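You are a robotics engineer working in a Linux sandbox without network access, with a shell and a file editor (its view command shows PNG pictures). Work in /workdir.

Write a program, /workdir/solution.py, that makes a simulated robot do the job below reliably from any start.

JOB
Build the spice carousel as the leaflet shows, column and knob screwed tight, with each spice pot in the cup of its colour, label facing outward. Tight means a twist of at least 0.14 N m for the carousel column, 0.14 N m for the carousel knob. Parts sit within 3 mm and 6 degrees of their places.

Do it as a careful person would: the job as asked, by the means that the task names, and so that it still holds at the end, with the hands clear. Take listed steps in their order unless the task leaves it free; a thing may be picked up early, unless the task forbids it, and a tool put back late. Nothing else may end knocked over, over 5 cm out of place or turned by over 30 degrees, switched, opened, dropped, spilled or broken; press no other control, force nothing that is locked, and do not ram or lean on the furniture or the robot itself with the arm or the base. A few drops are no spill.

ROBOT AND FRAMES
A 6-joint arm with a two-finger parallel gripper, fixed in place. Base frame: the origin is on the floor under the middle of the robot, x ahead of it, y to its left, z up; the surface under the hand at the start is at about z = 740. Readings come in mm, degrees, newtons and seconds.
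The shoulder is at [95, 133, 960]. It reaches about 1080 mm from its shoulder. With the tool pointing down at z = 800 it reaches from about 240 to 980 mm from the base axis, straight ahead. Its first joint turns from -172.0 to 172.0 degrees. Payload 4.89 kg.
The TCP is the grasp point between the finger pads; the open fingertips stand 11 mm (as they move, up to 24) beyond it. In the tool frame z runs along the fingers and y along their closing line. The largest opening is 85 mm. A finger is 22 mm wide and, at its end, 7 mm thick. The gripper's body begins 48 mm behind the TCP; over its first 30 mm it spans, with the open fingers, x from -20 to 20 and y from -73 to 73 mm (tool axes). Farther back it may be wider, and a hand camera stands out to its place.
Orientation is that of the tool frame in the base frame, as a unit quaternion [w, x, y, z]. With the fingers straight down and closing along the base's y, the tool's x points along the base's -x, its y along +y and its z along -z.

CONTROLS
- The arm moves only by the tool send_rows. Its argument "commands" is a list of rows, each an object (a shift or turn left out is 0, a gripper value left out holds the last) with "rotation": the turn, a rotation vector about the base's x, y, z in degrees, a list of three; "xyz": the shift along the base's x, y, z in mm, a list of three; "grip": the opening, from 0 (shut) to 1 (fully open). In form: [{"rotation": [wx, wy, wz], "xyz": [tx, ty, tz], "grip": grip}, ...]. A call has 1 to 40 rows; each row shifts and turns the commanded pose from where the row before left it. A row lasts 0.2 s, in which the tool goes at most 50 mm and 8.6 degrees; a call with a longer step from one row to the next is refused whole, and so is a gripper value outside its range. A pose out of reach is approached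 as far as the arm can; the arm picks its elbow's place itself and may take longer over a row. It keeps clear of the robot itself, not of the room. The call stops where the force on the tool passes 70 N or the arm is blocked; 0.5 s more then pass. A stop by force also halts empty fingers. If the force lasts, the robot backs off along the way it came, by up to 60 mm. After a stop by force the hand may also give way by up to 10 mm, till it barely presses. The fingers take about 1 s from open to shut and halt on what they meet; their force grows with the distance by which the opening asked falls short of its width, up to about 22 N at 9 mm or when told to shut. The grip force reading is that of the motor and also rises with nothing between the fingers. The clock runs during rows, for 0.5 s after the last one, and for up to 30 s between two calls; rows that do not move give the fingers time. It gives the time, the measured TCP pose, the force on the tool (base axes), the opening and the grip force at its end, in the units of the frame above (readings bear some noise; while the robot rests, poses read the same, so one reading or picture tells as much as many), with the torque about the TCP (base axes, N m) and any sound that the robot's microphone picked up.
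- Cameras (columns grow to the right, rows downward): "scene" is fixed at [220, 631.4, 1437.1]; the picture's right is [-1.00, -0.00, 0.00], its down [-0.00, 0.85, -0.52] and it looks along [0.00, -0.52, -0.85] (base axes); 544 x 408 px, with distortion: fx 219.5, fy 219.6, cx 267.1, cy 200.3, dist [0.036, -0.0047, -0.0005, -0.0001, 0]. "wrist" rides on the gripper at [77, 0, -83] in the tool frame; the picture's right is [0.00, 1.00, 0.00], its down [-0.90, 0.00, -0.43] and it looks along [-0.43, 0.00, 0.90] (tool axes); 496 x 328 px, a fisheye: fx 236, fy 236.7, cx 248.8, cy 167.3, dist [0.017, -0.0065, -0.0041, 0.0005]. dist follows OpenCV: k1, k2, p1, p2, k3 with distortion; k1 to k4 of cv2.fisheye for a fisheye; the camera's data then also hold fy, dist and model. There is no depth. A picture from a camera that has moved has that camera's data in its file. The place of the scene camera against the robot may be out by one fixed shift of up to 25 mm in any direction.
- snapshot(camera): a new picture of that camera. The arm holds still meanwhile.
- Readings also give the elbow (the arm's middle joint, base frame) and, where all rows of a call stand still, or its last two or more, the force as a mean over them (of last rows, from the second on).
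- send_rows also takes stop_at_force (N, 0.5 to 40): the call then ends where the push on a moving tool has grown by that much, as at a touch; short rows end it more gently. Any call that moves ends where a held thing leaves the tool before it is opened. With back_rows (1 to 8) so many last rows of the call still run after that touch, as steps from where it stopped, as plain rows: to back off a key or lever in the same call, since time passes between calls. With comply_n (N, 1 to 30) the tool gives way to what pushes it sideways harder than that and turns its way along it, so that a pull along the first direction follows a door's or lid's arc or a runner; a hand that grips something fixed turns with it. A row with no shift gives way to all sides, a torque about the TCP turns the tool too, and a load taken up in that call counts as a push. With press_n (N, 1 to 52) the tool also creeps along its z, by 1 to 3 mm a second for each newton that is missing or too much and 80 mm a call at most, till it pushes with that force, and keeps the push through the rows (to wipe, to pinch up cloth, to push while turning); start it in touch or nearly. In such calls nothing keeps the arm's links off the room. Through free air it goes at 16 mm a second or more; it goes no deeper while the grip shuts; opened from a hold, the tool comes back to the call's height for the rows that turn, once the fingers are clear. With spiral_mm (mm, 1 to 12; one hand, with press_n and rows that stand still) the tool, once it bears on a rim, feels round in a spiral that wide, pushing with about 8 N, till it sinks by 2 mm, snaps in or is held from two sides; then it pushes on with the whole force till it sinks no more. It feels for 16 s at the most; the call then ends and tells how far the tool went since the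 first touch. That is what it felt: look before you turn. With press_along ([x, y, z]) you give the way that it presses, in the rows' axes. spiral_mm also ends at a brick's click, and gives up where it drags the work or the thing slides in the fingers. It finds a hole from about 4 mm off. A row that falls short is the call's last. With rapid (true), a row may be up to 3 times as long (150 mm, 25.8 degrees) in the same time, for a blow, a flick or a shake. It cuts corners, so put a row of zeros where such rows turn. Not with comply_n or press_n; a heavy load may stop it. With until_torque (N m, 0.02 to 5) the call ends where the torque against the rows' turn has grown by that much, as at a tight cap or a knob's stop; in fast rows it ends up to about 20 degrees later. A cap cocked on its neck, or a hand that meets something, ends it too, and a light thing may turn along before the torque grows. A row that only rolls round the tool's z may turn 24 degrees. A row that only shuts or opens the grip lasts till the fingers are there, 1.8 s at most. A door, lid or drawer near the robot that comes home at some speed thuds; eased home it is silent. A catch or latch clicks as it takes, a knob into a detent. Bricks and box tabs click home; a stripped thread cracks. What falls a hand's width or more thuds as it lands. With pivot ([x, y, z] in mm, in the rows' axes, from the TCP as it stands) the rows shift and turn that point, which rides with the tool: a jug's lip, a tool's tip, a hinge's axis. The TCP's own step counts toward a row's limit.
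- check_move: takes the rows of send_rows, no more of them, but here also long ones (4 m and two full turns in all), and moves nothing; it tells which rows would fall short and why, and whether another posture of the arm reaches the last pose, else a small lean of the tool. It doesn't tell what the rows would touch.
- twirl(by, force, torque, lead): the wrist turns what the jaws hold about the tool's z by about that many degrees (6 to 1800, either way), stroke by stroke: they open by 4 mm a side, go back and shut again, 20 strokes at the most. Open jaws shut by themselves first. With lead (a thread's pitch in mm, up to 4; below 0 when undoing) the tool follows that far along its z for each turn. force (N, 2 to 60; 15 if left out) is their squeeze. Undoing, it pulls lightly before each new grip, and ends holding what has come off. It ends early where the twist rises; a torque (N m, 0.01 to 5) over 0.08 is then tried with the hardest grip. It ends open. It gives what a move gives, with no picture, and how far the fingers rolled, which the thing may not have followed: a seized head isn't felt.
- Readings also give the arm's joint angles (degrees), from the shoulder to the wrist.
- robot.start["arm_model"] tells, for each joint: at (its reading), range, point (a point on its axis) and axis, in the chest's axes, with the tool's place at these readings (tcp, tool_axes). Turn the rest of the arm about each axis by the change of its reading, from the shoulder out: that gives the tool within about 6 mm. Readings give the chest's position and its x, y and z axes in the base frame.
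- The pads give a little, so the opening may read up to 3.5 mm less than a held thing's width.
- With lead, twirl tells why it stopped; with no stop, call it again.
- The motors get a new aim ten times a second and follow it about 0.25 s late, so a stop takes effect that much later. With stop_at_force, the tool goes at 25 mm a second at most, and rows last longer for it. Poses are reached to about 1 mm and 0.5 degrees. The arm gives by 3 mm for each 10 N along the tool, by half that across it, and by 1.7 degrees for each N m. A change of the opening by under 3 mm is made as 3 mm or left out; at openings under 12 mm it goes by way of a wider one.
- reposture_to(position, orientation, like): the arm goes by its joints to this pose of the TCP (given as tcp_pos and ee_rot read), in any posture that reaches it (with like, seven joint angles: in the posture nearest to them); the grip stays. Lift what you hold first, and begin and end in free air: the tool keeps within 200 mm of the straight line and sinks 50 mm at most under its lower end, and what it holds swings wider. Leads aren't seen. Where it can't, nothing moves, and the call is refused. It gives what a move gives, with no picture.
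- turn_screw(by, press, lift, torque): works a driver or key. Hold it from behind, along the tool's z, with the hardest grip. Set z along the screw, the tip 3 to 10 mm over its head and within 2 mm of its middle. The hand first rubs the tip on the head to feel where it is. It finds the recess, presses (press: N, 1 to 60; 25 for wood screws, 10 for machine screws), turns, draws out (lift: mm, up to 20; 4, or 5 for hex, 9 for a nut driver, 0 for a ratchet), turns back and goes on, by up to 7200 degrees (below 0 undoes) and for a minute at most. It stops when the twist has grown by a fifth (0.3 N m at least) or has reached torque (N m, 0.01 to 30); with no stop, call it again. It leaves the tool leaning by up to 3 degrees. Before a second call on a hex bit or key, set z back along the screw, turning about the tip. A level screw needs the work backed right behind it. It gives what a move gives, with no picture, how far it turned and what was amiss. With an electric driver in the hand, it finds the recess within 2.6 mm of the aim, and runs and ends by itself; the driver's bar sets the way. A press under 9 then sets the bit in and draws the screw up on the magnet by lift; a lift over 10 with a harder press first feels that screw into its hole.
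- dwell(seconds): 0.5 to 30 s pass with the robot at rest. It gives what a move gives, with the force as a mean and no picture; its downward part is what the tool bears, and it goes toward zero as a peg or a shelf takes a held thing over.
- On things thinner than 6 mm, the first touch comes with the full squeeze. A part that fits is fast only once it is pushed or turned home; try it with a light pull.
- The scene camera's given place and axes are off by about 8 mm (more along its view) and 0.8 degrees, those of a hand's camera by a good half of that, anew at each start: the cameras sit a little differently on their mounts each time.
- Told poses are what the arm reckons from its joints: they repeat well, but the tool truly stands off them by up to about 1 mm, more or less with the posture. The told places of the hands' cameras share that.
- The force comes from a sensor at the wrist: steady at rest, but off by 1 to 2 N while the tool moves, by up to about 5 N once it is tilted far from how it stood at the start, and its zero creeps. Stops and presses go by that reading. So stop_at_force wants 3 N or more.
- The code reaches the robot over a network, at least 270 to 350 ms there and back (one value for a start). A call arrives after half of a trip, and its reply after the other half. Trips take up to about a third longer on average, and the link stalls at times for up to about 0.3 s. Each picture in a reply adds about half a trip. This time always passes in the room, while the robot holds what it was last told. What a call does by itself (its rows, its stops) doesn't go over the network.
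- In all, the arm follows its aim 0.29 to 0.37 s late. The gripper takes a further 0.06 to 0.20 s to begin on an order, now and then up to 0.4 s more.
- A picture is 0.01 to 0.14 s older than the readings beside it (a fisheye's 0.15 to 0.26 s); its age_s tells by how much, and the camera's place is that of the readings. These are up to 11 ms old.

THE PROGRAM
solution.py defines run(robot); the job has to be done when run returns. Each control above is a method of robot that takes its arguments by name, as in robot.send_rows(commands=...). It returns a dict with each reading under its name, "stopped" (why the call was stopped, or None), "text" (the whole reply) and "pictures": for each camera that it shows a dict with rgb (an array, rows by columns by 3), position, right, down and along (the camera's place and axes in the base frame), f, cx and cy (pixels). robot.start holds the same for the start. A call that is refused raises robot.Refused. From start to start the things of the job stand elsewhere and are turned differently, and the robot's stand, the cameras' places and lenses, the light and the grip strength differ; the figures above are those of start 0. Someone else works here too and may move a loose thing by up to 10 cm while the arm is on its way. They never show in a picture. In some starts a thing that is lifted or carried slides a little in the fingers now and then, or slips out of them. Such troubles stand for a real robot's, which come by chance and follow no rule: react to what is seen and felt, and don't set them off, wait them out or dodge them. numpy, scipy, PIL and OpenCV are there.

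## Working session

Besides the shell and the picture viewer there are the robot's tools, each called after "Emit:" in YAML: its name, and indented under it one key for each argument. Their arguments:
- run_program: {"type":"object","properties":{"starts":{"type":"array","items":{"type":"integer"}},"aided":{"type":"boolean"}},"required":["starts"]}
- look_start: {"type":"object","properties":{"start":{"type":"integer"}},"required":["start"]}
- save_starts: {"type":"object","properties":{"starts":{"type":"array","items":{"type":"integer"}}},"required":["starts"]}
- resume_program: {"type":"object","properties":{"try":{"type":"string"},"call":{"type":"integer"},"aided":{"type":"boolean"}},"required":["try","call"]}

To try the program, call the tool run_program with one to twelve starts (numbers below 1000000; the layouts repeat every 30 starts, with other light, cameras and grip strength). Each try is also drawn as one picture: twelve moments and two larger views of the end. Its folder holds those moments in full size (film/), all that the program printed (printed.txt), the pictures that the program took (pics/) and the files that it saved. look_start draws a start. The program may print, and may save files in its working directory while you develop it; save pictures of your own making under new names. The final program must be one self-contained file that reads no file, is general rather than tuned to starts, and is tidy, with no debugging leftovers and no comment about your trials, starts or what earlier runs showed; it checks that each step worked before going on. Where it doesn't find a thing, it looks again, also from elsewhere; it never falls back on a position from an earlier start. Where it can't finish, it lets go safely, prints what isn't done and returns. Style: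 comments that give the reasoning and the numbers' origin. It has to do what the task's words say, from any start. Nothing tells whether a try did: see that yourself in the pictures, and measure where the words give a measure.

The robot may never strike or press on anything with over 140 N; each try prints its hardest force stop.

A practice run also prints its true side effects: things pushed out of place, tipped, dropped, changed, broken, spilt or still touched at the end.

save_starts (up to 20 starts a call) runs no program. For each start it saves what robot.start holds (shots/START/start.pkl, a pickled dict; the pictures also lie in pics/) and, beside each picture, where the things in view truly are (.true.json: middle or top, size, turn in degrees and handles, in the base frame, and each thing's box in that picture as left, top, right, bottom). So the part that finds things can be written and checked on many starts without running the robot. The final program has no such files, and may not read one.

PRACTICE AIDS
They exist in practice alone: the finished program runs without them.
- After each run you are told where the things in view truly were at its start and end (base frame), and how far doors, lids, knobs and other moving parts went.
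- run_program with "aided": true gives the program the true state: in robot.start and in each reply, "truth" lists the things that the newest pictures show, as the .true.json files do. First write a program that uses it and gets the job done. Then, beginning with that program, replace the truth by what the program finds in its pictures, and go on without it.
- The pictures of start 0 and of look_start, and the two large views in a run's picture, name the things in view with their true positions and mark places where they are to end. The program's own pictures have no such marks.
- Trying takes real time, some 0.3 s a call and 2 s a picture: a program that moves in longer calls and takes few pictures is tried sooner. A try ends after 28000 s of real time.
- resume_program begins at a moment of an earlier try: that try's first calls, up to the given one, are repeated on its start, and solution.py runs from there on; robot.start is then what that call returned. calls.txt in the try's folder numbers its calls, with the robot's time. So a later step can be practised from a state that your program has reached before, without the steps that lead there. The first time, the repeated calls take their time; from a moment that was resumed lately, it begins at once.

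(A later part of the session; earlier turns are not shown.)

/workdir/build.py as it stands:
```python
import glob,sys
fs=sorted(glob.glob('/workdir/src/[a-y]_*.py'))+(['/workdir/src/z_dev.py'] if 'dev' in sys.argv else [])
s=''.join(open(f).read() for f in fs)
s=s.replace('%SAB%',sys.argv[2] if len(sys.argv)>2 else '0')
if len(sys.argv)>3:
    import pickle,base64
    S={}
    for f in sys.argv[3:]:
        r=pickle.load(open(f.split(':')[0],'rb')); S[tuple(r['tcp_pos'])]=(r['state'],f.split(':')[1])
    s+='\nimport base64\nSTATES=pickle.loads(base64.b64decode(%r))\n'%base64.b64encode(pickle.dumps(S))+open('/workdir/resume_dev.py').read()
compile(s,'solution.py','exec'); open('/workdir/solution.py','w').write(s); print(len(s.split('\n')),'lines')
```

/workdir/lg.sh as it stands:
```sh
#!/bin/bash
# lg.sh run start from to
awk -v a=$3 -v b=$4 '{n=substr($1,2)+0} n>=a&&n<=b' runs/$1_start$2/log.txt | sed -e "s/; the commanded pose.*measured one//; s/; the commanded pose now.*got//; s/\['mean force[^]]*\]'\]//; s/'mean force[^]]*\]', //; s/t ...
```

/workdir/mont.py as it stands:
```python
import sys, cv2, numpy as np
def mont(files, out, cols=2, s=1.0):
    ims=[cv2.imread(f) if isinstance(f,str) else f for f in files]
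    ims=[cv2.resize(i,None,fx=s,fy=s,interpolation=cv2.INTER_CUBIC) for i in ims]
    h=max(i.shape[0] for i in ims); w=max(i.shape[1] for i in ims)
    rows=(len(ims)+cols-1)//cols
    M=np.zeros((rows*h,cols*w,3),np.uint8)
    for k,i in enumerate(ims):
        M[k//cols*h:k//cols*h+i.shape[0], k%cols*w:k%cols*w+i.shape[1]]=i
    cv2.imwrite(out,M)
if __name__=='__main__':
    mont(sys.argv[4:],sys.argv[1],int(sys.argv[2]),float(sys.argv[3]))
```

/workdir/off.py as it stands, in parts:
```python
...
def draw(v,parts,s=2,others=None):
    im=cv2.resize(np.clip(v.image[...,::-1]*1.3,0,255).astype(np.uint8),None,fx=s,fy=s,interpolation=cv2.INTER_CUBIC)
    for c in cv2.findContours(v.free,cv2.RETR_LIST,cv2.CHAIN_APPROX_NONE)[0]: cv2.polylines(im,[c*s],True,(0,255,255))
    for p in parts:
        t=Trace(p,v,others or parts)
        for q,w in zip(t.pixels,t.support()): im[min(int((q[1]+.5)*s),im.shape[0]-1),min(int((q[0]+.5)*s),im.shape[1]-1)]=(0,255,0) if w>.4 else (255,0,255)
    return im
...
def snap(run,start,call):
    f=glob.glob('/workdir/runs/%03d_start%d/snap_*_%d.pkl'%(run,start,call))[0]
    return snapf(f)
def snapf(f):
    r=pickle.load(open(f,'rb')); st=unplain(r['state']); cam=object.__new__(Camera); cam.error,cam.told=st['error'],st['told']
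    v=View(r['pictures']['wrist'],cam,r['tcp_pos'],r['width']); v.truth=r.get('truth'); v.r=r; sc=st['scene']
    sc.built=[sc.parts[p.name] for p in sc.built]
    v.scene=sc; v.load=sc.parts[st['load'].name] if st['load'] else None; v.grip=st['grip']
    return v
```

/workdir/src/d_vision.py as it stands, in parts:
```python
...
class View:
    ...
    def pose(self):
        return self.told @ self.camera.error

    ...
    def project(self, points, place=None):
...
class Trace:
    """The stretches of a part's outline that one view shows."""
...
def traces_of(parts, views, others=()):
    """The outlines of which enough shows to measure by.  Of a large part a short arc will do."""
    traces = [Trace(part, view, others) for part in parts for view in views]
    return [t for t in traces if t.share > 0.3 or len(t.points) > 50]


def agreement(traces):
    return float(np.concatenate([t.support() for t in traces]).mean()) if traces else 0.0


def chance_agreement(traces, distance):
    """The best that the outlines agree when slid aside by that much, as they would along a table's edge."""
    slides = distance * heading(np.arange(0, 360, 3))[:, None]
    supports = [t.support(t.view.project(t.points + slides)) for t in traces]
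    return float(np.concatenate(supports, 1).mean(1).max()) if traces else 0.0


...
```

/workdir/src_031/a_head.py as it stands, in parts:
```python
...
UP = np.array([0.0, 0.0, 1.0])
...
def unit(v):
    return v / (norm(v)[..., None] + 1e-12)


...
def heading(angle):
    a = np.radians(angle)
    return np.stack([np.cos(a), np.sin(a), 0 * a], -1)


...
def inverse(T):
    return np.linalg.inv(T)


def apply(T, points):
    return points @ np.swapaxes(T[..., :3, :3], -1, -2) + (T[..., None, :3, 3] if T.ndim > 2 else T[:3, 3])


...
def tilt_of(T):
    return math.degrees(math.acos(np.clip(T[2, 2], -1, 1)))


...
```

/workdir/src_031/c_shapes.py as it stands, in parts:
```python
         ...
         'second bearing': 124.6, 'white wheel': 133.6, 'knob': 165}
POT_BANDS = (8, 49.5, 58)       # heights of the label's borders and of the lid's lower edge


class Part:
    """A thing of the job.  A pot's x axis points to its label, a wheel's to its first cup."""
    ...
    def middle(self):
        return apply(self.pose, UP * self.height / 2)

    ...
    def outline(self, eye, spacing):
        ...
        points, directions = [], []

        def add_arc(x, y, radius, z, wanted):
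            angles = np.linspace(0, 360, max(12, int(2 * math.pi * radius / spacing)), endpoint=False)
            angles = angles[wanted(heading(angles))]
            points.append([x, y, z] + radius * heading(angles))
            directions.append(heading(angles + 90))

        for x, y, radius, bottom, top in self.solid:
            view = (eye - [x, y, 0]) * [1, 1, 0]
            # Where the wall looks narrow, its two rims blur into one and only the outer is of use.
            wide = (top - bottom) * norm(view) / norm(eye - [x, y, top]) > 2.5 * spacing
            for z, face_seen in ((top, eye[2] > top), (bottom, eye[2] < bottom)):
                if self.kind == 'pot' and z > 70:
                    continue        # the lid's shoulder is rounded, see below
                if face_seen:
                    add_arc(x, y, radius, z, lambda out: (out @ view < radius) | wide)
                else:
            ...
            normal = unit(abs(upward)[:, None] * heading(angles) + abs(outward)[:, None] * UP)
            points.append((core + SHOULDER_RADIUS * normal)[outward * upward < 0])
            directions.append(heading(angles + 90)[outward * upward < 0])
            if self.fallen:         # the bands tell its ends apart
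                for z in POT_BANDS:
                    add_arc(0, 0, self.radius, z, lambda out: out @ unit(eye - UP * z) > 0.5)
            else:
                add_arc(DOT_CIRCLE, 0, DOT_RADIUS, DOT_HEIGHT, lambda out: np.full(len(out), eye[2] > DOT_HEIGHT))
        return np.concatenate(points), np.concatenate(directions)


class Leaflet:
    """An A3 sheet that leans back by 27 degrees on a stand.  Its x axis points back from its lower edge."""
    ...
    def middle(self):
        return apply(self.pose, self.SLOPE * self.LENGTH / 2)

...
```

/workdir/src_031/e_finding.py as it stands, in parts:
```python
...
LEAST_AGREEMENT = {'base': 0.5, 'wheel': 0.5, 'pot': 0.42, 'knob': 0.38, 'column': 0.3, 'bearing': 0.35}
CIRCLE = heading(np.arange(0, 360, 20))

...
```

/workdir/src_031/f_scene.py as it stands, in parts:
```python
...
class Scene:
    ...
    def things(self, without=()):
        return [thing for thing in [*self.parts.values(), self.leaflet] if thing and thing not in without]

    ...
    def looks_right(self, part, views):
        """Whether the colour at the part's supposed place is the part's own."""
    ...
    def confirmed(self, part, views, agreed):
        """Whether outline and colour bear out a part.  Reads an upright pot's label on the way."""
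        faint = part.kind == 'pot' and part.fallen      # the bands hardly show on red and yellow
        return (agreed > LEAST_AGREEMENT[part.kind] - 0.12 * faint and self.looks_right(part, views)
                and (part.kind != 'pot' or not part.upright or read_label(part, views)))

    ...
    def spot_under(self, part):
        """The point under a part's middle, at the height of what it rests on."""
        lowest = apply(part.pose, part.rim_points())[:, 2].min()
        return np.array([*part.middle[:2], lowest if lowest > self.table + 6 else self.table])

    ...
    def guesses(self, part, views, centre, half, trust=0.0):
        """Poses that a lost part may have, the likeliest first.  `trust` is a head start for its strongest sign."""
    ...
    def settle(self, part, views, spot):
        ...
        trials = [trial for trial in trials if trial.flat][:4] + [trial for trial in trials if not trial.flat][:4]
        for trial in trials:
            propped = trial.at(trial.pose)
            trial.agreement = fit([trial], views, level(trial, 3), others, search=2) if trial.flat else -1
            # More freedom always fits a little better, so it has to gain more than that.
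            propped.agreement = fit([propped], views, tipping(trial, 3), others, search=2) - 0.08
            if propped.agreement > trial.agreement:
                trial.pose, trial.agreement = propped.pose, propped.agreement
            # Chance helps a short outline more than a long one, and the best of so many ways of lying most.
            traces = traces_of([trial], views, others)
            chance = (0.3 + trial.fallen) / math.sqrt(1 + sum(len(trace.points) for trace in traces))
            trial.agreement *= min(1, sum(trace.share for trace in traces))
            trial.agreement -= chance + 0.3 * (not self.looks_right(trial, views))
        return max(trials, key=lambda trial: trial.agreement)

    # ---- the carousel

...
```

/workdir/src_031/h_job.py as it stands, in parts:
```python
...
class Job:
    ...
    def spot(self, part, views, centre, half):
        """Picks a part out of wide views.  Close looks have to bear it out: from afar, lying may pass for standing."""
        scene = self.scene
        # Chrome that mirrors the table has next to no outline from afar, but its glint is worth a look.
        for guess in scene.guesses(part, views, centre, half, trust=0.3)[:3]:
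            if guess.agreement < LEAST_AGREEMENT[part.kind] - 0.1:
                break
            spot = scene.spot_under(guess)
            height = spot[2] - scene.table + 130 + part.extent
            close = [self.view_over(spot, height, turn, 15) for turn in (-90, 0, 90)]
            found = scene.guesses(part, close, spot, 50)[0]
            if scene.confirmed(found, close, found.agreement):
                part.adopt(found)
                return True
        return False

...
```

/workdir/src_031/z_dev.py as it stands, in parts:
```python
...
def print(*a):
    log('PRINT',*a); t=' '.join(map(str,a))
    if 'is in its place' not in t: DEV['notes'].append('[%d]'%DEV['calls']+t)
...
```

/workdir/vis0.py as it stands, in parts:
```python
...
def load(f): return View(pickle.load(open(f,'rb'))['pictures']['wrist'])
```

View /workdir/o.png

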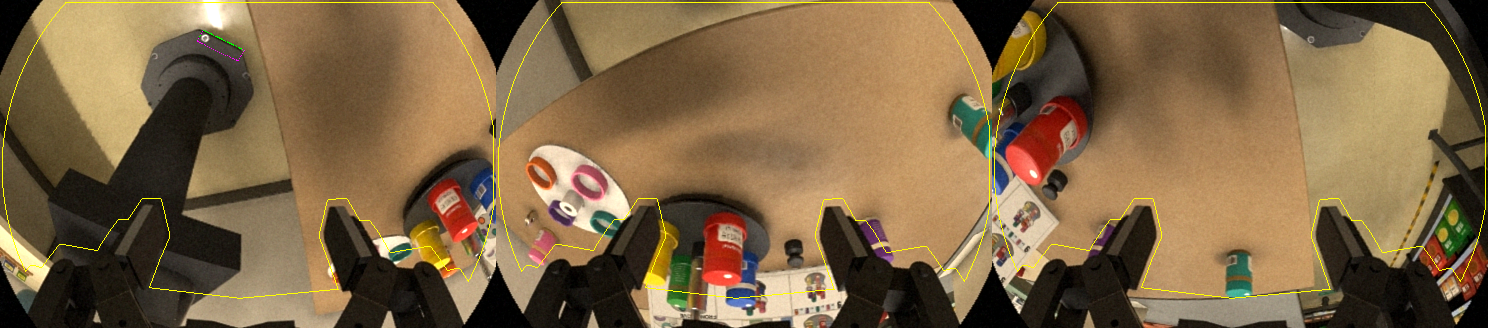

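```bash
cd /workdir; python3 - <<'E'
p='src/f_scene.py'; s=open(p).read()
old=s[s.index("            # Chance helps a short outline more"):s.index("        return max(trials, key=lambda trial: trial.agreement)\n\n    # ---- the carousel")]
new='''            # Chance helps a short outline more than a long one, and the best of so many ways of lying most.
            traces = traces_of([trial], views, others)
            chance = max((0.3 + trial.fallen) / math.sqrt(1 + sum(len(trace.points) for trace in traces)),
                         chance_agreement(traces, 2 * part.extent))
            trial.agreement *= min(1, sum(trace.share for trace in traces) / 1.5)       # one view tells no depth
            trial.agreement -= chance + 0.3 * (not self.looks_right(trial, views))
'''
s=s.replace(old,new); open(p,'w').write(s)
p='src/h_job.py'; s=open(p).read()
s=s.replace("trust=0.3","trust=0.4"); open(p,'w').write(s)
p='resume_dev.py'; s=open(p).read()
s+="ATTEMPTS=4\n"; open(p,'w').write(s)
E
sed -i 's/230,.3)/230,.4)/' bench.py
python3 build.py dev 0 runs/026_start97/snap_118_341.pkl:second_bearing; (timeout 1500 python3 bench.py 0/ > b0.txt 2>&1 &)
```

```text
2094 lines
```

Emit:
resume_program:
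  try: "026_start97"
  call: 341
  aided: true

```text
start 97: the program ran to its end; ended at 1887 s after 265 calls; force stops 0; side effects: none; picture: runs/032_start97/film.png
truly, at the start (base frame, mm): carousel base middle [421.0, 371.0, 773.0], turned -45.0 degrees; thrust bearing middle [137.0, 665.0, 744.0], turned -83.0 degrees; black carousel wheel middle [210.0, 420.0, 755.0], turned -64.0 degrees; chilli pot middle [207.0, 732.0, 777.0], turned -42.0 degrees; curry pot middle [714.0, -1.0, 777.0], turned -63.0 degrees; pepper pot middle [-30.0, 601.0, 777.0], turned -162.0 degrees; salt pot middle [760.0, 126.0, 777.0], turned -39.0 degrees; thrust bearing middle [612.0, -17.0, 744.0], turned -50.0 degrees; white carousel wheel middle [458.0, 161.0, 755.0], turned -25.0 degrees; five spice pot middle [666.0, 259.0, 777.0], turned 52.0 degrees; garlic pot middle [283.0, 595.0, 777.0], turned 68.0 degrees; cumin pot middle [65.0, 543.0, 777.0], turned -61.0 degrees; ginger pot middle [664.0, 75.0, 777.0], turned -33.0 degrees; carousel column middle [562.0, 301.0, 801.0], turned -44.0 degrees; carousel knob middle [383.0, 511.0, 758.0], turned -130.0 degrees; leaflet middle [602.0, 547.0, 873.0], turned -51.0 degrees
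truly, at the end (base frame, mm): carousel base middle [421.0, 371.0, 773.0], turned -45.0 degrees; black carousel wheel middle [421.0, 372.0, 778.0], turned -93.0 degrees; chilli pot middle [356.0, 375.0, 804.0], turned -95.0 degrees; curry pot middle [417.0, 305.0, 804.0], turned -5.0 degrees; pepper pot middle [487.0, 367.0, 804.0], turned 86.0 degrees; thrust bearing middle [598.0, 47.0, 757.0], turned -3.0 degrees; white carousel wheel middle [458.0, 161.0, 755.0], turned -25.0 degrees; five spice pot middle [666.0, 259.0, 777.0], turned 52.0 degrees; garlic pot middle [285.0, 590.0, 777.0], turned 65.0 degrees; cumin pot middle [65.0, 543.0, 777.0], turned -61.0 degrees; ginger pot middle [664.0, 75.0, 777.0], turned -33.0 degrees; carousel column middle [421.0, 371.0, 856.0], turned -5.0 degrees; carousel knob middle [383.0, 511.0, 758.0], turned -130.0 degrees
e second bearing: the second bearing is not where it was. [139]At the second bearing: the second bearing is not to be found. [200]At the second bearing: the second bearing is not to be found. [261]At the second bearing: the second bearing is not to be found. [263]Not done, because the second bearing is not to be found. Still to be mounted: second bearing, white wheel, knob, orange pot, teal pot, purple pot, pink pot. BAD thrust bearing r369.2 z-5; white carousel wheel r213.2 z0; orange e277.8 label77 z0 ti
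```

```bash
cd /workdir; NOSET=zzz ./lg.sh 032 97 9 15 | cut -c1-170; cat > t.py <<'E'
from off import *
V=[snap(32,97,c) for c in (10,12,14)]; sc=V[-1].scene; p=sc.parts['second bearing']
g=sc.guesses(p,V,np.array((599,47,740),float),50)[0]
print(g.middle,tilt_of(g.pose),g.agreement,[(round(t.share,2),len(t.points),round(agreement([t]),2)) for t in [Trace(g,v,sc.things([p])) for v in V]])
rows=[]
for parts in ([],[g]):
    ims=[]
    for v in V:
        q=v.project(g.middle)*5; ims.append(cv2.getRectSubPix(draw(v,parts,5),(330,330),(float(q[0]),float(q[1]))))
    rows.append(np.hstack(ims))
cv2.imwrite('o.png',np.vstack(rows))
E
python3 t.py; cat b0.txt | cut -c1-150
```

```text
[9 1060] rows 11 [576.2, 73.2, 883.6] F [-0.4, -0.5, 1.4] Tz 0.06 w 85.2 
[11 1065] rows 15 [576, 18.8, 883.2] F [-0.1, -1.1, -1.1] Tz 0.02 w 85.2 
[13 1069] rows 14 [630.9, 19, 883.3] F [0.3, -1.1, -0.4] Tz -0.07 w 85.2 
[14 1069] settle second bearing at [594.96, 46.42, 739.93] agree 0.24 true [598, 47, 757] yaw -3 tilt 90 | est-true [0.8, -0.8, 0.6] dyaw 178.8 tilt 90
[14 1069] settle second bearing at [602.96, 86.42, 739.93] agree -0.01 true [598, 47, 757] yaw -3 tilt 90 | est-true [-3.6, 9.4, 0.6] dyaw -10.3 tilt 90
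[14 1069] settle second bearing at [597.23, 41.91, 739.93] agree 0.24 true [598, 47, 757] yaw -3 tilt 90 | est-true [0.7, -0.7, 0.6] dyaw 179.8 tilt 90
[14 1069] settle second bearing at [616.67, 71.34, 739.93] agree 0.24 true [598, 47, 757] yaw -3 tilt 90 | est-true [0.8, -0.8, 0.6] dyaw 178.8 tilt 90
[14 1069] settle second bearing at [602.96, 46.42, 739.93] agree 0.24 true [598, 47, 757] yaw -3 tilt 90 | est-true [0.8, -0.8, 0.6] dyaw 178.8 tilt 90
[15 1083] rows 29 [457.4, 242.6, 902.6] F [-0.9, -0.6, 0.9] Tz 0.06 w 85.2 
[598.83035738  46.24188257 757.62733427] 89.99999999999999 0.23612938938031525 [(np.float64(1.0), 113, 0.28), (np.float64(1.0), 91, 0.22), (np.float64(1.0), 90, 0.44)]
 0 blue pot       z 22 t 90 | #0 e  2 dz  0 t 90 a1.06 | false 0.02 | e  1 dz  0 t 90 a0.73 True 28s
 2 yellow pot     z 22 t 90 | #0 e  1 dz  0 t 90 a0.99 | false 0.16 | e  1 dz  0 t 90 a0.65 True 30s
 4 orange pot     z 22 t 90 | #0 e  1 dz  0 t 90 a1.11 | false 0.00 | e  1 dz  0 t 90 a0.65 True 27s
 6 knob           z 18 t  0 | #0 e  2 dz -0 t180 a1.09 | false 0.22 | e  1 dz -0 t  0 a0.64 True 44s
 8 first bearing  z  4 t  0 | #0 e  0 dz  1 t  0 a1.03 | false 0.28 | e  1 dz  1 t  0 a0.66 True 18s
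10 teal pot       z 22 t 90 | #0 e  1 dz  0 t 90 a0.93 | false 0.02 | elsewhere e  1 dz  0 t 90 a0.59 True 27s
12 knob           z 18 t  0 | #0 e  3 dz -0 t180 a1.18 | false 0.28 | e  1 dz -0 t  0 a0.60 True 28s
14 first bearing  z  4 t  0 | #0 e  1 dz  0 t  0 a1.12 | false 0.21 | elsewhere e117 dz 87 t 90 a0.08 False 15s
16 red pot        z 22 t 90 | #0 e  0 dz -0 t 90 a0.85 | false 0.07 | e  1 dz -0 t 90 a0.48 True 28s
18 green pot      z 37 t  0 | #0 e  1 dz -0 t  0 a1.00 | false -0.18 | e  1 dz -0 t  0 a0.71 True 34s
20 black wheel    z 38 t  0 | #0 e  1 dz -1 t  0 a0.66 | false 0.38 | e  1 dz -2 t  0 a0.69 True 109s
22 red pot        z 22 t 90 | #0 e  1 dz -0 t 90 a0.88 | false 0.00 | e  1 dz -0 t 90 a0.52 True 26s
24 red pot        z 22 t 90 | #0 e  1 dz -0 t 90 a0.80 | false 0.09 | e  1 dz -0 t 90 a0.51 True 26s
26 blue pot       z 37 t  0 | #0 e  6 dz -3 t 10 a1.03 | false 0.13 | e  1 dz -1 t  0 a0.66 True 40s
28 white wheel    z 15 t  0 | #0 e  0 dz -0 t  0 a1.16 | false 0.17 | e  0 dz -0 t  0 a0.77 True 198s
30 green pot      z 37 t  0 | #0 e  0 dz -0 t  0 a0.97 | false -0.20 | e  1 dz -0 t  2 a0.68 True 32s
32 green pot      z 22 t 90 | #0 e  1 dz -0 t 90 a0.91 | false -0.03 | e  1 dz -0 t 90 a0.65 True 31s
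34 purple pot     z 22 t 90 | #0 e 31 dz 15 t  0 a0.78 | false 0.02 | e  0 dz -0 t 90 a0.69 True 32s
36 green pot      z 22 t 90 | #0 e  1 dz  1 t 90 a0.62 | false 0.03 | e  1 dz  1 t 90 a0.50 True 34s
38 first bearing  z  4 t180 | #0 e  0 dz  1 t  0 a1.08 | false 0.31 | e  1 dz  1 t  0 a0.71 True 15s
40 yellow pot     z 22 t 90 | #0 e  0 dz  0 t 90 a0.97 | false 0.05 | e  1 dz  0 t 90 a0.59 True 29s
42 blue pot       z 37 t  0 | #0 e  6 dz -1 t 11 a1.03 | false 0.06 | e  2 dz  0 t  3 a0.59 True 35s
44 green pot      z 22 t 90 | #0 e  0 dz -0 t 90 a0.92 | false -0.26 | e  0 dz -0 t 90 a0.66 True 28s
46 knob           z 18 t  0 | #0 e  0 dz -0 t  0 a1.21 | false 0.10 | e  1 dz -0 t  0 a0.75 True 23s
48 black wheel    z 15 t  0 | #0 e  1 dz -1 t  0 a1.24 | false -0.11 | e  1 dz -1 t  0 a0.84 True 152s
50 blue pot       z 36 t 61 | #0 e  1 dz  0 t 61 a1.04 | false 0.21 | elsewhere e  1 dz -1 t 61 a0.63 True 64s
54 yellow pot     z 64 t112 | #0 e  6 dz-20 t 35 a0.72 | false 0.00 | elsewhere e  0 dz  0 t113 a0.35 True 68s
56 red pot        z 22 t 90 | #0 e  1 dz -0 t 90 a0.71 | false 0.00 | e  1 dz -0 t 90 a0.58 True 27s
58 teal pot       z 22 t 90 | #0 e  1 dz -0 t 90 a1.02 | false 0.00 | e  1 dz -0 t 90 a0.68 True 35s
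60 red pot        z 22 t 90 | MISSED | false 0.11 | elsewhere e594 dz 27 t 90 a0.02 False 61s
62 first bearing  z  4 t  0 | #0 e  1 dz  1 t  0 a0.98 | false 0.31 | e  0 dz  1 t  0 a0.68 True 13s
```

View /workdir/o.png

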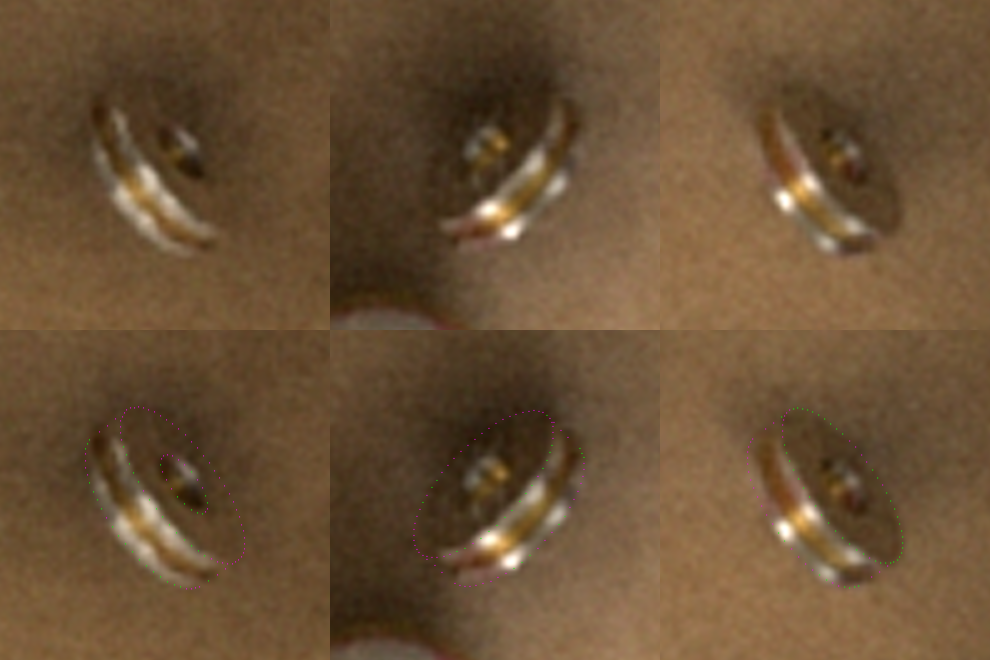

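```bash
cd /workdir; python3 - <<'E'
p='src/c_shapes.py'; s=open(p).read()
old="""        return np.concatenate(points), np.concatenate(directions)


class Leaflet"""
new="""        points, directions = np.concatenate(points), np.concatenate(directions)
        if self.kind == 'bearing' and abs(self.pose[2, 2]) < 0.5:
            shown = apply(self.pose, points)[:, 2] > self.middle[2]     # on edge, its lower half mirrors the table
            return points[shown], directions[shown]
        return points, directions


class Leaflet"""
assert old in s; s=s.replace(old,new); open(p,'w').write(s)
E
cat > t.py <<'E'
from off import *
V=[snap(31,97,c) for c in (6,8)]; sc=V[-1].scene; p=sc.parts['second bearing']
for g in sc.guesses(p,V,sc.spot_under(p),230,.4)[:5]: print('wide',g.middle.round(),round(tilt_of(g.pose)),round(g.agreement,2))
for run,cs,spot in ((32,(10,12,14),(599,47,740)),(32,(16,18,20),(487,212,760)),(31,(351,353,355),(12,368,740)),(31,(367,369,371),(2,338,740)),(31,(563,566,568),(344,-12,740)),(31,(23,25,27),(528,-122,740)),(31,(10,12,14),(388,37,740))):
    try: V=[snap(run,97,c) for c in cs]
    except IndexError: print('no',cs); continue
    sc=V[-1].scene; p=sc.parts['second bearing']
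    g=sc.guesses(p,V,np.array(spot,float),50)[0]
    print('close',g.middle.round(),round(tilt_of(g.pose)),round(g.agreement,2),sc.confirmed(g,V,g.agreement),[(round(t.share,2),len(t.points),round(agreement([t]),2)) for t in traces_of([g],V,sc.things([p]))])
C=pickle.load(open('bench.pkl','rb')); c=C[60]; V=[snapf(f) for f in c['wide']]; print(c,V[-1].scene.parts[c['name']].middle)
E
python3 t.py; cat b0.txt | tail -n 3 | cut -c1-150
```

```text
wide [595.  47. 754.] 39 0.4
wide [487. 218. 762.] 90 0.3
wide [518. 130. 764.] 1 0.26
wide [431. 101. 764.] 0 0.18
wide [397. 186. 762.] 90 0.17
close [599.  46. 758.] 90 0.28 False [(np.float64(1.0), 67, 0.42), (np.float64(1.0), 56, 0.24), (np.float64(1.0), 54, 0.47)]
close [514. 134. 762.] 90 0.16 False [(np.float64(1.0), 39, 0.23), (np.float64(1.0), 57, 0.37), (np.float64(1.0), 74, 0.37)]
close [ 50. 320. 758.] 90 0.1 False [(np.float64(1.0), 73, 0.29), (np.float64(0.77), 17, 0.01)]
close [ -6. 398. 758.] 90 0.19 False [(np.float64(1.0), 78, 0.4), (np.float64(1.0), 20, 0.0)]
close [293. -18. 758.] 90 0.14 False [(np.float64(1.0), 66, 0.15), (np.float64(0.62), 31, 0.6)]
close [474. -76. 758.] 90 0.06 False [(np.float64(1.0), 85, 0.4), (np.float64(1.0), 51, -0.07), (np.float64(1.0), 53, 0.13)]
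close [376.  22. 744.] 0 0.07 False [(np.float64(1.0), 99, 0.11), (np.float64(0.78), 64, 0.14), (np.float64(1.0), 75, 0.16)]
{'name': 'red pot', 'wide': ['runs/026_start97/snap_044_130.pkl', 'runs/026_start97/snap_045_132.pkl'], 'close': ['runs/026_start97/snap_046_134.pkl', 'runs/026_start97/snap_047_137.pkl', 'runs/026_start97/snap_048_140.pkl'], 'why': 'the arm stopped on its way (sabotage).', 'truth': {'name': 'chilli pot', 'centre': [91.0, 922.0, 762.0], 'size': [44.0, 44.0, 74.0], 'yaw': -153.0, 'tilt': 90, 'foot_top_z': [732.0, 792.0]}} [264.27604054 595.32840453 776.67733427]
62 first bearing  z  4 t  0 | #0 e  1 dz  1 t  0 a0.98 | false 0.31 | e  0 dz  1 t  0 a0.68 True 13s
64 black wheel    z 15 t  0 | #0 e  0 dz  1 t  0 a1.23 | false 0.03 | e  0 dz  1 t  0 a0.84 True 93s
66 orange pot     z 22 t 90 | #0 e  1 dz -1 t 90 a1.03 | false -0.01 | e  1 dz -1 t 90 a0.66 True 26s
```

```bash
cd /workdir; cp src_031/c_shapes.py src/c_shapes.py; cat > t.py <<'E'
from off import *
orig=Part.outline
def variant(mode):
    def outline(self,eye,spacing):
        P,D=orig(self,eye,spacing)
        if self.kind!='bearing' or abs(self.pose[2,2])>.5 or mode=='a': return P,D
        e=apply(inverse(self.pose),eye); A=np.linspace(0,360,max(12,int(111/spacing)),endpoint=False); A=A[heading(A)@unit(e*[1,1,0])>.4]
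        band=lambda zs:(np.concatenate([17.7*heading(A)+UP*z for z in zs]),np.concatenate([heading(A+90) for z in zs]))
        if mode=='b': p,d=band((3,6)); return np.concatenate([P,p]),np.concatenate([D,d])
        if mode=='c': return band((0,3,6,9))
        if mode=='d': return band((0,9))
    Part.outline=outline
for mode in 'abcd':
  variant(mode); out=[]
  for run,cs,spot in ((32,(10,12,14),(599,47,740)),(31,(101,),(599,47,740)),(32,(16,18,20),(487,212,760)),(31,(351,353,355),(12,368,740)),(31,(367,369,371),(2,338,740)),(31,(563,566,568),(344,-12,740)),(31,(23,25,27),(528,-122,740)),(31,(10,12,14),(388,37,740))):
    V=[snap(run,97,c) for c in cs]
    sc=V[-1].scene; p=sc.parts['second bearing']
    g=sc.guesses(p,V,np.array(spot,float),50)[0]
    out.append('%s t%d a%.2f raw%.2f'%(g.middle.round().astype(int).tolist(),tilt_of(g.pose),g.agreement,agreement(traces_of([g],V,sc.things([p])))))
  print(mode,' | '.join(out),flush=True)
E
python3 t.py
```

```text
a [599, 46, 758] t89 a0.24 raw0.31 | [619, 45, 758] t89 a-0.06 raw0.17 | [514, 134, 762] t89 a0.15 raw0.32 | [17, 368, 757] t101 a0.22 raw0.58 | [-8, 393, 758] t89 a0.22 raw0.32 | [293, -18, 758] t89 a0.10 raw0.33 | [521, -92, 758] t89 a0.05 raw0.39 | [376, 22, 744] t0 a0.07 raw0.13
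b [599, 46, 758] t89 a0.30 raw0.36 | [620, 54, 758] t89 a-0.02 raw0.17 | [514, 134, 762] t89 a0.20 raw0.33 | [12, 368, 757] t101 a0.15 raw0.45 | [1, 403, 757] t94 a0.10 raw0.31 | [293, -18, 758] t89 a0.10 raw0.25 | [500, -119, 758] t89 a0.04 raw0.10 | [376, 22, 744] t0 a0.07 raw0.13
c [599, 46, 758] t89 a0.36 raw0.45 | [597, 46, 758] t89 a0.04 raw0.52 | [514, 134, 762] t89 a0.22 raw0.32 | [12, 378, 758] t89 a0.18 raw0.46 | [-5, 409, 758] t89 a0.12 raw0.22 | [298, -28, 758] t89 a0.11 raw0.28 | [502, -117, 758] t89 a0.07 raw0.15 | [399, 26, 758] t89 a0.04 raw0.20
d [597, 46, 758] t89 a0.33 raw0.45 | [618, 52, 758] t89 a-0.03 raw0.26 | [513, 130, 762] t89 a0.18 raw0.32 | [51, 331, 758] t89 a0.12 raw0.28 | [-14, 402, 758] t89 a0.14 raw0.29 | [307, -26, 758] t89 a0.08 raw0.27 | [521, -169, 758] t89 a0.15 raw0.27 | [370, -10, 755] t85 a0.07 raw0.29
```

```bash
cd /workdir; python3 - <<'E'
p='src/c_shapes.py'; s=open(p).read()
old="""        for x, y, radius, bottom, top in self.solid:
            view = (eye"""
new="""        if self.kind == 'bearing' and abs(self.pose[2, 2]) < 0.5:
            for z in RACE_BORDERS:      # on edge, its faces mirror the table and only its rim shows
                add_arc(0, 0, self.radius, z, lambda out: out @ unit(eye * [1, 1, 0]) > 0.4)
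            return np.concatenate(points), np.concatenate(directions)
        for x, y, radius, bottom, top in self.solid:
            view = (eye"""
assert old in s; s=s.replace(old,new)
old="POT_BANDS = (8, 49.5, 58)       # heights of the label's borders and of the lid's lower edge\n"
s=s.replace(old,old+"RACE_BORDERS = (0, 3, 6, 9)     # a bearing is two steel races with a brass cage between them\n")
open(p,'w').write(s)
p='src/e_finding.py'; s=open(p).read()
old="CIRCLE = heading("
s=s.replace(old,"# A fallen pot's bands hardly show on red and yellow, nor does much of a bearing on edge.\nLEAST_WHEN_FALLEN = {**LEAST_AGREEMENT, 'pot': 0.3, 'bearing': 0.28}\n"+old); open(p,'w').write(s)
p='src/f_scene.py'; s=open(p).read()
old=s[s.index("        faint = part.kind"):s.index("                and (part.kind != 'pot' or not part.upright or read_label")]
s=s.replace(old,"        least = (LEAST_WHEN_FALLEN if part.fallen else LEAST_AGREEMENT)[part.kind]\n        return (agreed > least and self.looks_right(part, views)\n"); open(p,'w').write(s)
E
python3 build.py dev 0 runs/026_start97/snap_118_341.pkl:second_bearing
```

```text
2101 lines
```

Emit:
resume_program:
  try: "026_start97"
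  call: 341
  aided: true

```text
start 97: the program ran to its end; ended at 1755 s after 267 calls; force stops 0; side effects: none; picture: runs/033_start97/film.png
truly, at the start (base frame, mm): carousel base middle [421.0, 371.0, 773.0], turned -45.0 degrees; thrust bearing middle [137.0, 665.0, 744.0], turned -83.0 degrees; black carousel wheel middle [210.0, 420.0, 755.0], turned -64.0 degrees; chilli pot middle [207.0, 732.0, 777.0], turned -42.0 degrees; curry pot middle [714.0, -1.0, 777.0], turned -63.0 degrees; pepper pot middle [-30.0, 601.0, 777.0], turned -162.0 degrees; salt pot middle [760.0, 126.0, 777.0], turned -39.0 degrees; thrust bearing middle [612.0, -17.0, 744.0], turned -50.0 degrees; white carousel wheel middle [458.0, 161.0, 755.0], turned -25.0 degrees; five spice pot middle [666.0, 259.0, 777.0], turned 52.0 degrees; garlic pot middle [283.0, 595.0, 777.0], turned 68.0 degrees; cumin pot middle [65.0, 543.0, 777.0], turned -61.0 degrees; ginger pot middle [664.0, 75.0, 777.0], turned -33.0 degrees; carousel column middle [562.0, 301.0, 801.0], turned -44.0 degrees; carousel knob middle [383.0, 511.0, 758.0], turned -130.0 degrees; leaflet middle [602.0, 547.0, 873.0], turned -51.0 degrees
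truly, at the end (base frame, mm): carousel base middle [421.0, 371.0, 773.0], turned -45.0 degrees; black carousel wheel middle [421.0, 372.0, 778.0], turned -93.0 degrees; chilli pot middle [356.0, 375.0, 804.0], turned -95.0 degrees; curry pot middle [417.0, 305.0, 804.0], turned -5.0 degrees; pepper pot middle [487.0, 367.0, 804.0], turned 86.0 degrees; salt pot middle [424.0, 437.0, 804.0], turned 177.0 degrees; thrust bearing middle [594.0, 24.0, 757.0], turned -28.0 degrees; white carousel wheel middle [458.0, 161.0, 755.0], turned -25.0 degrees; five spice pot middle [666.0, 259.0, 777.0], turned 52.0 degrees; garlic pot middle [285.0, 590.0, 777.0], turned 65.0 degrees; cumin pot middle [65.0, 543.0, 777.0], turned -61.0 degrees; ginger pot middle [664.0, 75.0, 777.0], turned -33.0 degrees; carousel column middle [421.0, 371.0, 856.0], turned -5.0 degrees; carousel knob middle [383.0, 511.0, 758.0], turned -130.0 degrees
[99]At the second bearing: the second bearing does not rest where it was put. [211]At the second bearing: the arm stopped on its way (stopped in row 4: the held thing left the tool; the commanded pose is now the measured one). [265]Not done, because the second bearing does not come right. Still to be mounted: second bearing, white wheel, knob, orange pot, teal pot, purple pot, pink pot. BAD thrust bearing r387.7 z-5; white carousel wheel r213.2 z0; orange e277.8 label77 z0 ti
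```

```bash
cd /workdir; ./lg.sh 033 97 13 270 | grep -v "\] rows .*w 85" | grep -v "measure [a-z]* \(pot\|wheel\)\|measure knob\|track_car" | cut -c1-200 | head -90
```

```text
[14 1071] spot second bearing -> True true [598, 47, 757] yaw -3 tilt 90 | est-true [0.3, -0.7, 0.6] dyaw -1.4 tilt 90 
[14 1071] recover -> 
[14 1071] turn_label second bearing -> False true [598, 47, 757] yaw -3 tilt 90 | est-true [0.3, -0.7, 0.6] dyaw -1.4 tilt 90 
[14 1071] plan_grasp second bearing (None,) tilt 90 -> None
[14 1071] plan_grasp second bearing (None,) tilt 90 -> hand tilt 20 / 20
[15 1083] rows 10 [561.1, 49.3, 862] F [-0.4, -1.5, 0.1] Tz 0.11 w 50.1 
[16 1083] measure second bearing -> True true [598, 47, 757] yaw -3 tilt 90 | est-true [-0.1, -1, 0.6] dyaw -1.8 tilt 90 
[17 1086] rows 4 [581.8, 47.5, 802.3] F [-0.3, -0.6, 1] Tz 0.07 w 50.1 
[18 1088] rows 8 {'stop_at_force': 5} [591, 46.6, 777.1] F [-0.7, -1.6, 0.6] Tz 0.13 w 50.1 
[19 1090] rows 2 [591, 46.6, 777.2] F [-0.7, -1.4, 0.9] Tz 0.12 w 34.5 
[20 1092] rows 7 [560.3, 50.4, 861.6] F [-0.6, -0.9, -0.6] Tz 0.08 w 34.5 
[21 1092] measure_load second bearing -> true [568, 50, 842] yaw -3 tilt 90 | est-true [-0.7, -0.2, 0.2] dyaw -23.8 tilt 90 
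[22 1095] rows 2 [574.3, 30.9, 856.8] F [-0.8, -1, -0.2] Tz 0.09 w 34.5 
[23 1095] measure_load second bearing -> true [581, 31, 837] yaw 1 tilt 90 | est-true [0.4, -0.1, 0.4] dyaw -10 tilt 89.9 
[24 1100] rows 15 {'stop_at_force': 5} [574.2, 30.9, 786.8] F [-1, -0.8, 0.5] Tz 0.09 w 34.5 
[25 1102] rows 21 {'stop_at_force': 4} [574.2, 30.9, 777] F [-0.4, -1.5, 1.2] Tz 0.11 w 34.5 @ 8: TOUCH 
[26 1104] rows 2 [574.2, 30.9, 777] F [-0.5, -1.5, 0.7] Tz 0.11 w 49.5 
[27 1106] rows 6 [543.2, 32, 861.2] F [0.1, -0.9, -0.7] Tz 0.07 w 49.5 
[29 1109] measure second bearing -> True true [581, 31, 757] yaw 1 tilt 90 | est-true [1.1, -0.1, 0.6] dyaw -0.5 tilt 90 
[29 1109] shift second bearing -> true [581, 31, 757] yaw 1 tilt 90 | est-true [1.1, -0.1, 0.6] dyaw -0.5 tilt 90 
[32 1114] plan_grasp second bearing (None,) tilt 90 -> None
[32 1114] plan_grasp second bearing (None,) tilt 90 -> hand tilt 0 / 0
[33 1118] rows 10 [582.5, 30.1, 867.7] F [-0.2, -0.7, 0.8] Tz -0.02 w 50.4 
[34 1118] measure second bearing -> True true [581, 31, 757] yaw 1 tilt 90 | est-true [1.4, -0.2, 0.6] dyaw -0.4 tilt 90 
[35 1120] rows 4 [582.8, 30.5, 804.7] F [0.3, -0.4, 0.4] Tz -0.02 w 50.4 
[36 1122] rows 8 {'stop_at_force': 5} [582.5, 30.5, 778.4] F [0.4, -0.5, 0.6] Tz -0.01 w 50.4 
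[37 1124] rows 2 [582.4, 30.5, 779.1] F [-0.5, -0.4, 2.4] Tz 0 w 35.7 
[38 1127] rows 7 [582.7, 30.9, 868] F [0, -0.7, -0.3] Tz -0.02 w 35.1 
[39 1127] measure_load second bearing -> true [583, 32, 846] yaw 1 tilt 90 | est-true [-0.2, -0.9, 1.2] dyaw -14.7 tilt 89.9 
[40 1130] rows 6 [581.7, 30.6, 858.5] F [-0.3, -1, 0.7] Tz -0.01 w 35.1 
[41 1130] measure_load second bearing -> true [582, 31, 836] yaw -30 tilt 90 | est-true [-0.1, -0.2, 1.7] dyaw -26.2 tilt 89.9 
[42 1135] rows 16 {'stop_at_force': 5} [579.8, 30.9, 788.1] F [0.2, -1, 0.1] Tz -0.01 w 35.1 
[43 1137] rows 21 {'stop_at_force': 4} [580.1, 31.1, 779.4] F [-0.2, -0.6, 1] Tz 0 w 35.1 @ 7: TOUCH 
[44 1139] rows 2 [580.1, 31, 779.4] F [0, -0.8, 0.7] Tz 0.01 w 49.5 
[45 1141] rows 6 [579.3, 30.8, 869] F [0.2, -0.8, -0.2] Tz -0.01 w 49.5 
[47 1143] measure second bearing -> True true [581, 32, 757] yaw -30 tilt 90 | est-true [-0.2, -1, 0.6] dyaw -0.3 tilt 90 
[47 1143] shift second bearing -> true [581, 32, 757] yaw -30 tilt 90 | est-true [-0.2, -1, 0.6] dyaw -0.3 tilt 90 
[49 1146] plan_grasp second bearing (None,) tilt 90 -> None
[49 1146] plan_grasp second bearing (None,) tilt 90 -> hand tilt 0 / 0
[50 1151] rows 10 [581, 30, 868.3] F [0.3, -0.7, 0.4] Tz -0.03 w 50.4 
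[51 1151] measure second bearing -> True true [581, 32, 757] yaw -30 tilt 90 | est-true [-0.4, -0.4, 0.6] dyaw -0.5 tilt 90 
[52 1153] rows 4 [580.7, 31.5, 805.2] F [0, -0.5, 0.8] Tz -0.01 w 50.4 
[53 1155] rows 8 {'stop_at_force': 5} [580.1, 31.7, 777.8] F [-0.2, -0.5, 0.4] Tz 0 w 50.4 
[54 1157] rows 2 [580.1, 31.7, 778] F [-0.3, -0.6, 0.5] Tz 0 w 36 
[55 1159] rows 7 [580.3, 31.4, 868.2] F [-0.1, -0.1, -0.7] Tz -0.02 w 36 
[56 1159] measure_load second bearing -> true [581, 32, 847] yaw -30 tilt 90 | est-true [-0.7, -0.4, 1] dyaw 67 tilt 90 
[57 1162] rows 2 [580.6, 31.5, 857.5] F [-0.3, -0.9, 0.1] Tz -0.01 w 36 
[58 1162] measure_load second bearing -> true [581, 32, 837] yaw -30 tilt 90 | est-true [-0.3, -0.3, 0.3] dyaw 72.3 tilt 90 
[59 1167] rows 15 {'stop_at_force': 5} [581, 31.2, 788] F [-0.1, -0.5, -0.1] Tz 0 w 35.1 
[60 1169] rows 21 {'stop_at_force': 4} [581.1, 31.3, 780.4] F [0.9, -1.3, 1.2] Tz 0 w 35.1 @ 6: TOUCH 
[61 1171] rows 2 [581.1, 31.3, 780.3] F [0.6, -1.4, 0.9] Tz -0.01 w 50.4 
[62 1173] rows 6 [581.2, 31.3, 870.5] F [-0.1, -0.7, 0.4] Tz -0.01 w 50.4 
[64 1174] measure second bearing -> True true [582, 31, 757] yaw -29 tilt 90 | est-true [-0.1, -0, 0.6] dyaw -0.7 tilt 90 
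[64 1174] shift second bearing -> true [582, 31, 757] yaw -29 tilt 90 | est-true [-0.1, -0, 0.6] dyaw -0.7 tilt 90 
[66 1178] plan_grasp second bearing (None,) tilt 90 -> None
[66 1178] plan_grasp second bearing (None,) tilt 90 -> hand tilt 0 / 0
[67 1185] rows 25 [581.4, 30, 868.8] F [-0.1, -0.2, 0.5] Tz -0.01 w 50.4 
[68 1185] measure second bearing -> True true [582, 31, 757] yaw -29 tilt 90 | est-true [0.4, -0.2, 0.6] dyaw -1 tilt 90 
[69 1188] rows 4 [580.9, 30.3, 804.9] F [-0.3, -0.5, 0.2] Tz 0 w 50.4 
[70 1189] rows 2 [582.6, 31, 805] F [-0.3, -0.5, 0.3] Tz -0.01 w 50.4 
[71 1192] rows 8 {'stop_at_force': 5} [583.3, 31, 778.7] F [-0.2, -0.7, 1.3] Tz 0.01 w 50.4 
[72 1193] rows 2 [583.2, 31, 779.5] F [-0.6, -0.5, 3.8] Tz 0.01 w 35.1 
[73 1196] rows 7 [583.1, 31, 869] F [-0.2, -0.8, -0.2] Tz -0.01 w 34.8 
[74 1196] measure_load second bearing -> true [583, 31, 846] yaw -30 tilt 90 | est-true [-0.3, -0.7, 1.9] dyaw -20.9 tilt 89.5 
[75 1199] rows 6 [582.2, 31.6, 858] F [-0.4, -0.9, -0.1] Tz -0.01 w 34.8 
[76 1199] measure_load second bearing -> true [582, 32, 836] yaw -60 tilt 90 | est-true [-0.4, -0.8, 0.9] dyaw 32 tilt 89.7 
[77 1204] rows 15 {'stop_at_force': 5} [580.2, 31.4, 789.6] F [0.2, -0.2, 0.3] Tz 0.01 w 34.8 
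[78 1206] rows 22 {'stop_at_force': 4} [580, 31.7, 780] F [-0.3, -0.1, 0.9] Tz -0.01 w 34.8 @ 8: TOUCH 
[79 1208] rows 2 [580, 31.7, 780] F [-0.7, 0.2, 0.4] Tz 0 w 50.4 
[80 1210] rows 6 [580.6, 32.2, 869.7] F [-0.5, -1.2, 0.2] Tz -0.02 w 50.4 
[83 1218] measure second bearing -> True true [580, 31, 757] yaw -60 tilt 90 | est-true [0.2, -0.4, 0.6] dyaw -0.6 tilt 90 
[83 1218] shift second bearing -> true [580, 31, 757] yaw -60 tilt 90 | est-true [0.2, -0.4, 0.6] dyaw -0.6 tilt 90 
[85 1222] plan_grasp second bearing (None,) tilt 90 -> None
[85 1222] plan_grasp second bearing (None,) tilt 90 -> hand tilt 0 / 0
[86 1226] rows 10 [579.9, 30.5, 868.4] F [-0.2, -0.2, 0.2] Tz 0 w 50.4 
[87 1226] measure second bearing -> True true [580, 31, 757] yaw -60 tilt 90 | est-true [0.5, -0.6, 0.6] dyaw -1.6 tilt 90 
[88 1228] rows 4 [580, 30.9, 805.2] F [0, -0.5, 0.4] Tz 0 w 50.4 
[89 1231] rows 8 {'stop_at_force': 5} [579.6, 30.9, 778.9] F [-0.1, -0.8, 0.4] Tz 0 w 50.4 
[90 1232] rows 2 [579.3, 30.8, 779.2] F [-0.7, -0.7, 2.4] Tz 0.01 w 35.1 
[91 1235] rows 7 [580, 30.6, 868.4] F [0, -1, -0.5] Tz 0 w 34.8 
[92 1235] measure_load second bearing -> true [581, 31, 846] yaw -61 tilt 90 | est-true [-0.4, -0.1, 1.1] dyaw 126.8 tilt 90.2 
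[93 1238] rows 6 [580.6, 30.5, 858.9] F [0.1, -1.2, 0.4] Tz 0 w 34.8 
[94 1238] measure_load second bearing -> true [581, 31, 836] yaw -30 tilt 90 | est-true [-0.2, -0, 1.6] dyaw 1.9 tilt 89.8 
[95 1241] SLIP second bearing true [602, 22, 758] yaw 155 tilt 97 | est-true [-21.2, 9, 79.6] dyaw 176.9 tilt 89.8
[95 1241] rows 15 {'stop_at_force': 5} [581, 31.1, 815.7] F [-0.3, -0.4, 0.3] Tz 0 w 0 @ 9: the held thing left the tool 
[96 1244] rows 2 [580.9, 31.3, 815.5] F [-0.4, -0.4, 0.5] Tz -0.01 w 50.1 
[97 1246] rows 6 [581.4, 31.5, 905.9] F [-0.6, -0.9, 0.2] Tz -0.03 w 50.1 
[99 1248] measure second bearing -> False true [602, 20, 757] yaw 150 tilt 90 | est-true [-21, 11.1, 0.6] dyaw -180 tilt 90 
[99 1248] PRINT At the second bearing: the second bearing does not rest where it was put.
[130 1352] spot second bearing -> False true [602, 20, 757] yaw 150 tilt 90 | est-true [-21, 11.1, 0.6] dyaw -180 tilt 90 
```

```bash
cd /workdir; grep -n -A14 "^def grip_on" runs/027_start102/solution.py
```

```text
1170:def grip_on(hold, yaw, pitch, places, table):
1171-    """A pose of the hand in a part's frame whose fingertips clear the table with the part at these places."""
1172-    tip = fingertip(hold.width)
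1173-    grip = backed(hand_pose(UP * hold.height, yaw, pitch), tip - hold.depth)
1174-    corners = np.array([(-11, 0, tip), (11, 0, tip)])
1175-    lack = max((table + 1.2 - apply(T @ grip, corners)[:, 2].min()) / max(-(T @ grip)[2, 2], 0.1) for T in places)
1176-    return backed(grip, max(lack, 0)) if lack < hold.depth else None
1177-
1178-
1179-def way_to(grasp):
1180-    return np.array([backed(grasp, step) for step in APPROACH])
1181-
1182-
1183-def load_body(part, grip):
1184-    return balls(apply(inverse(grip), part.rim_points()))
```

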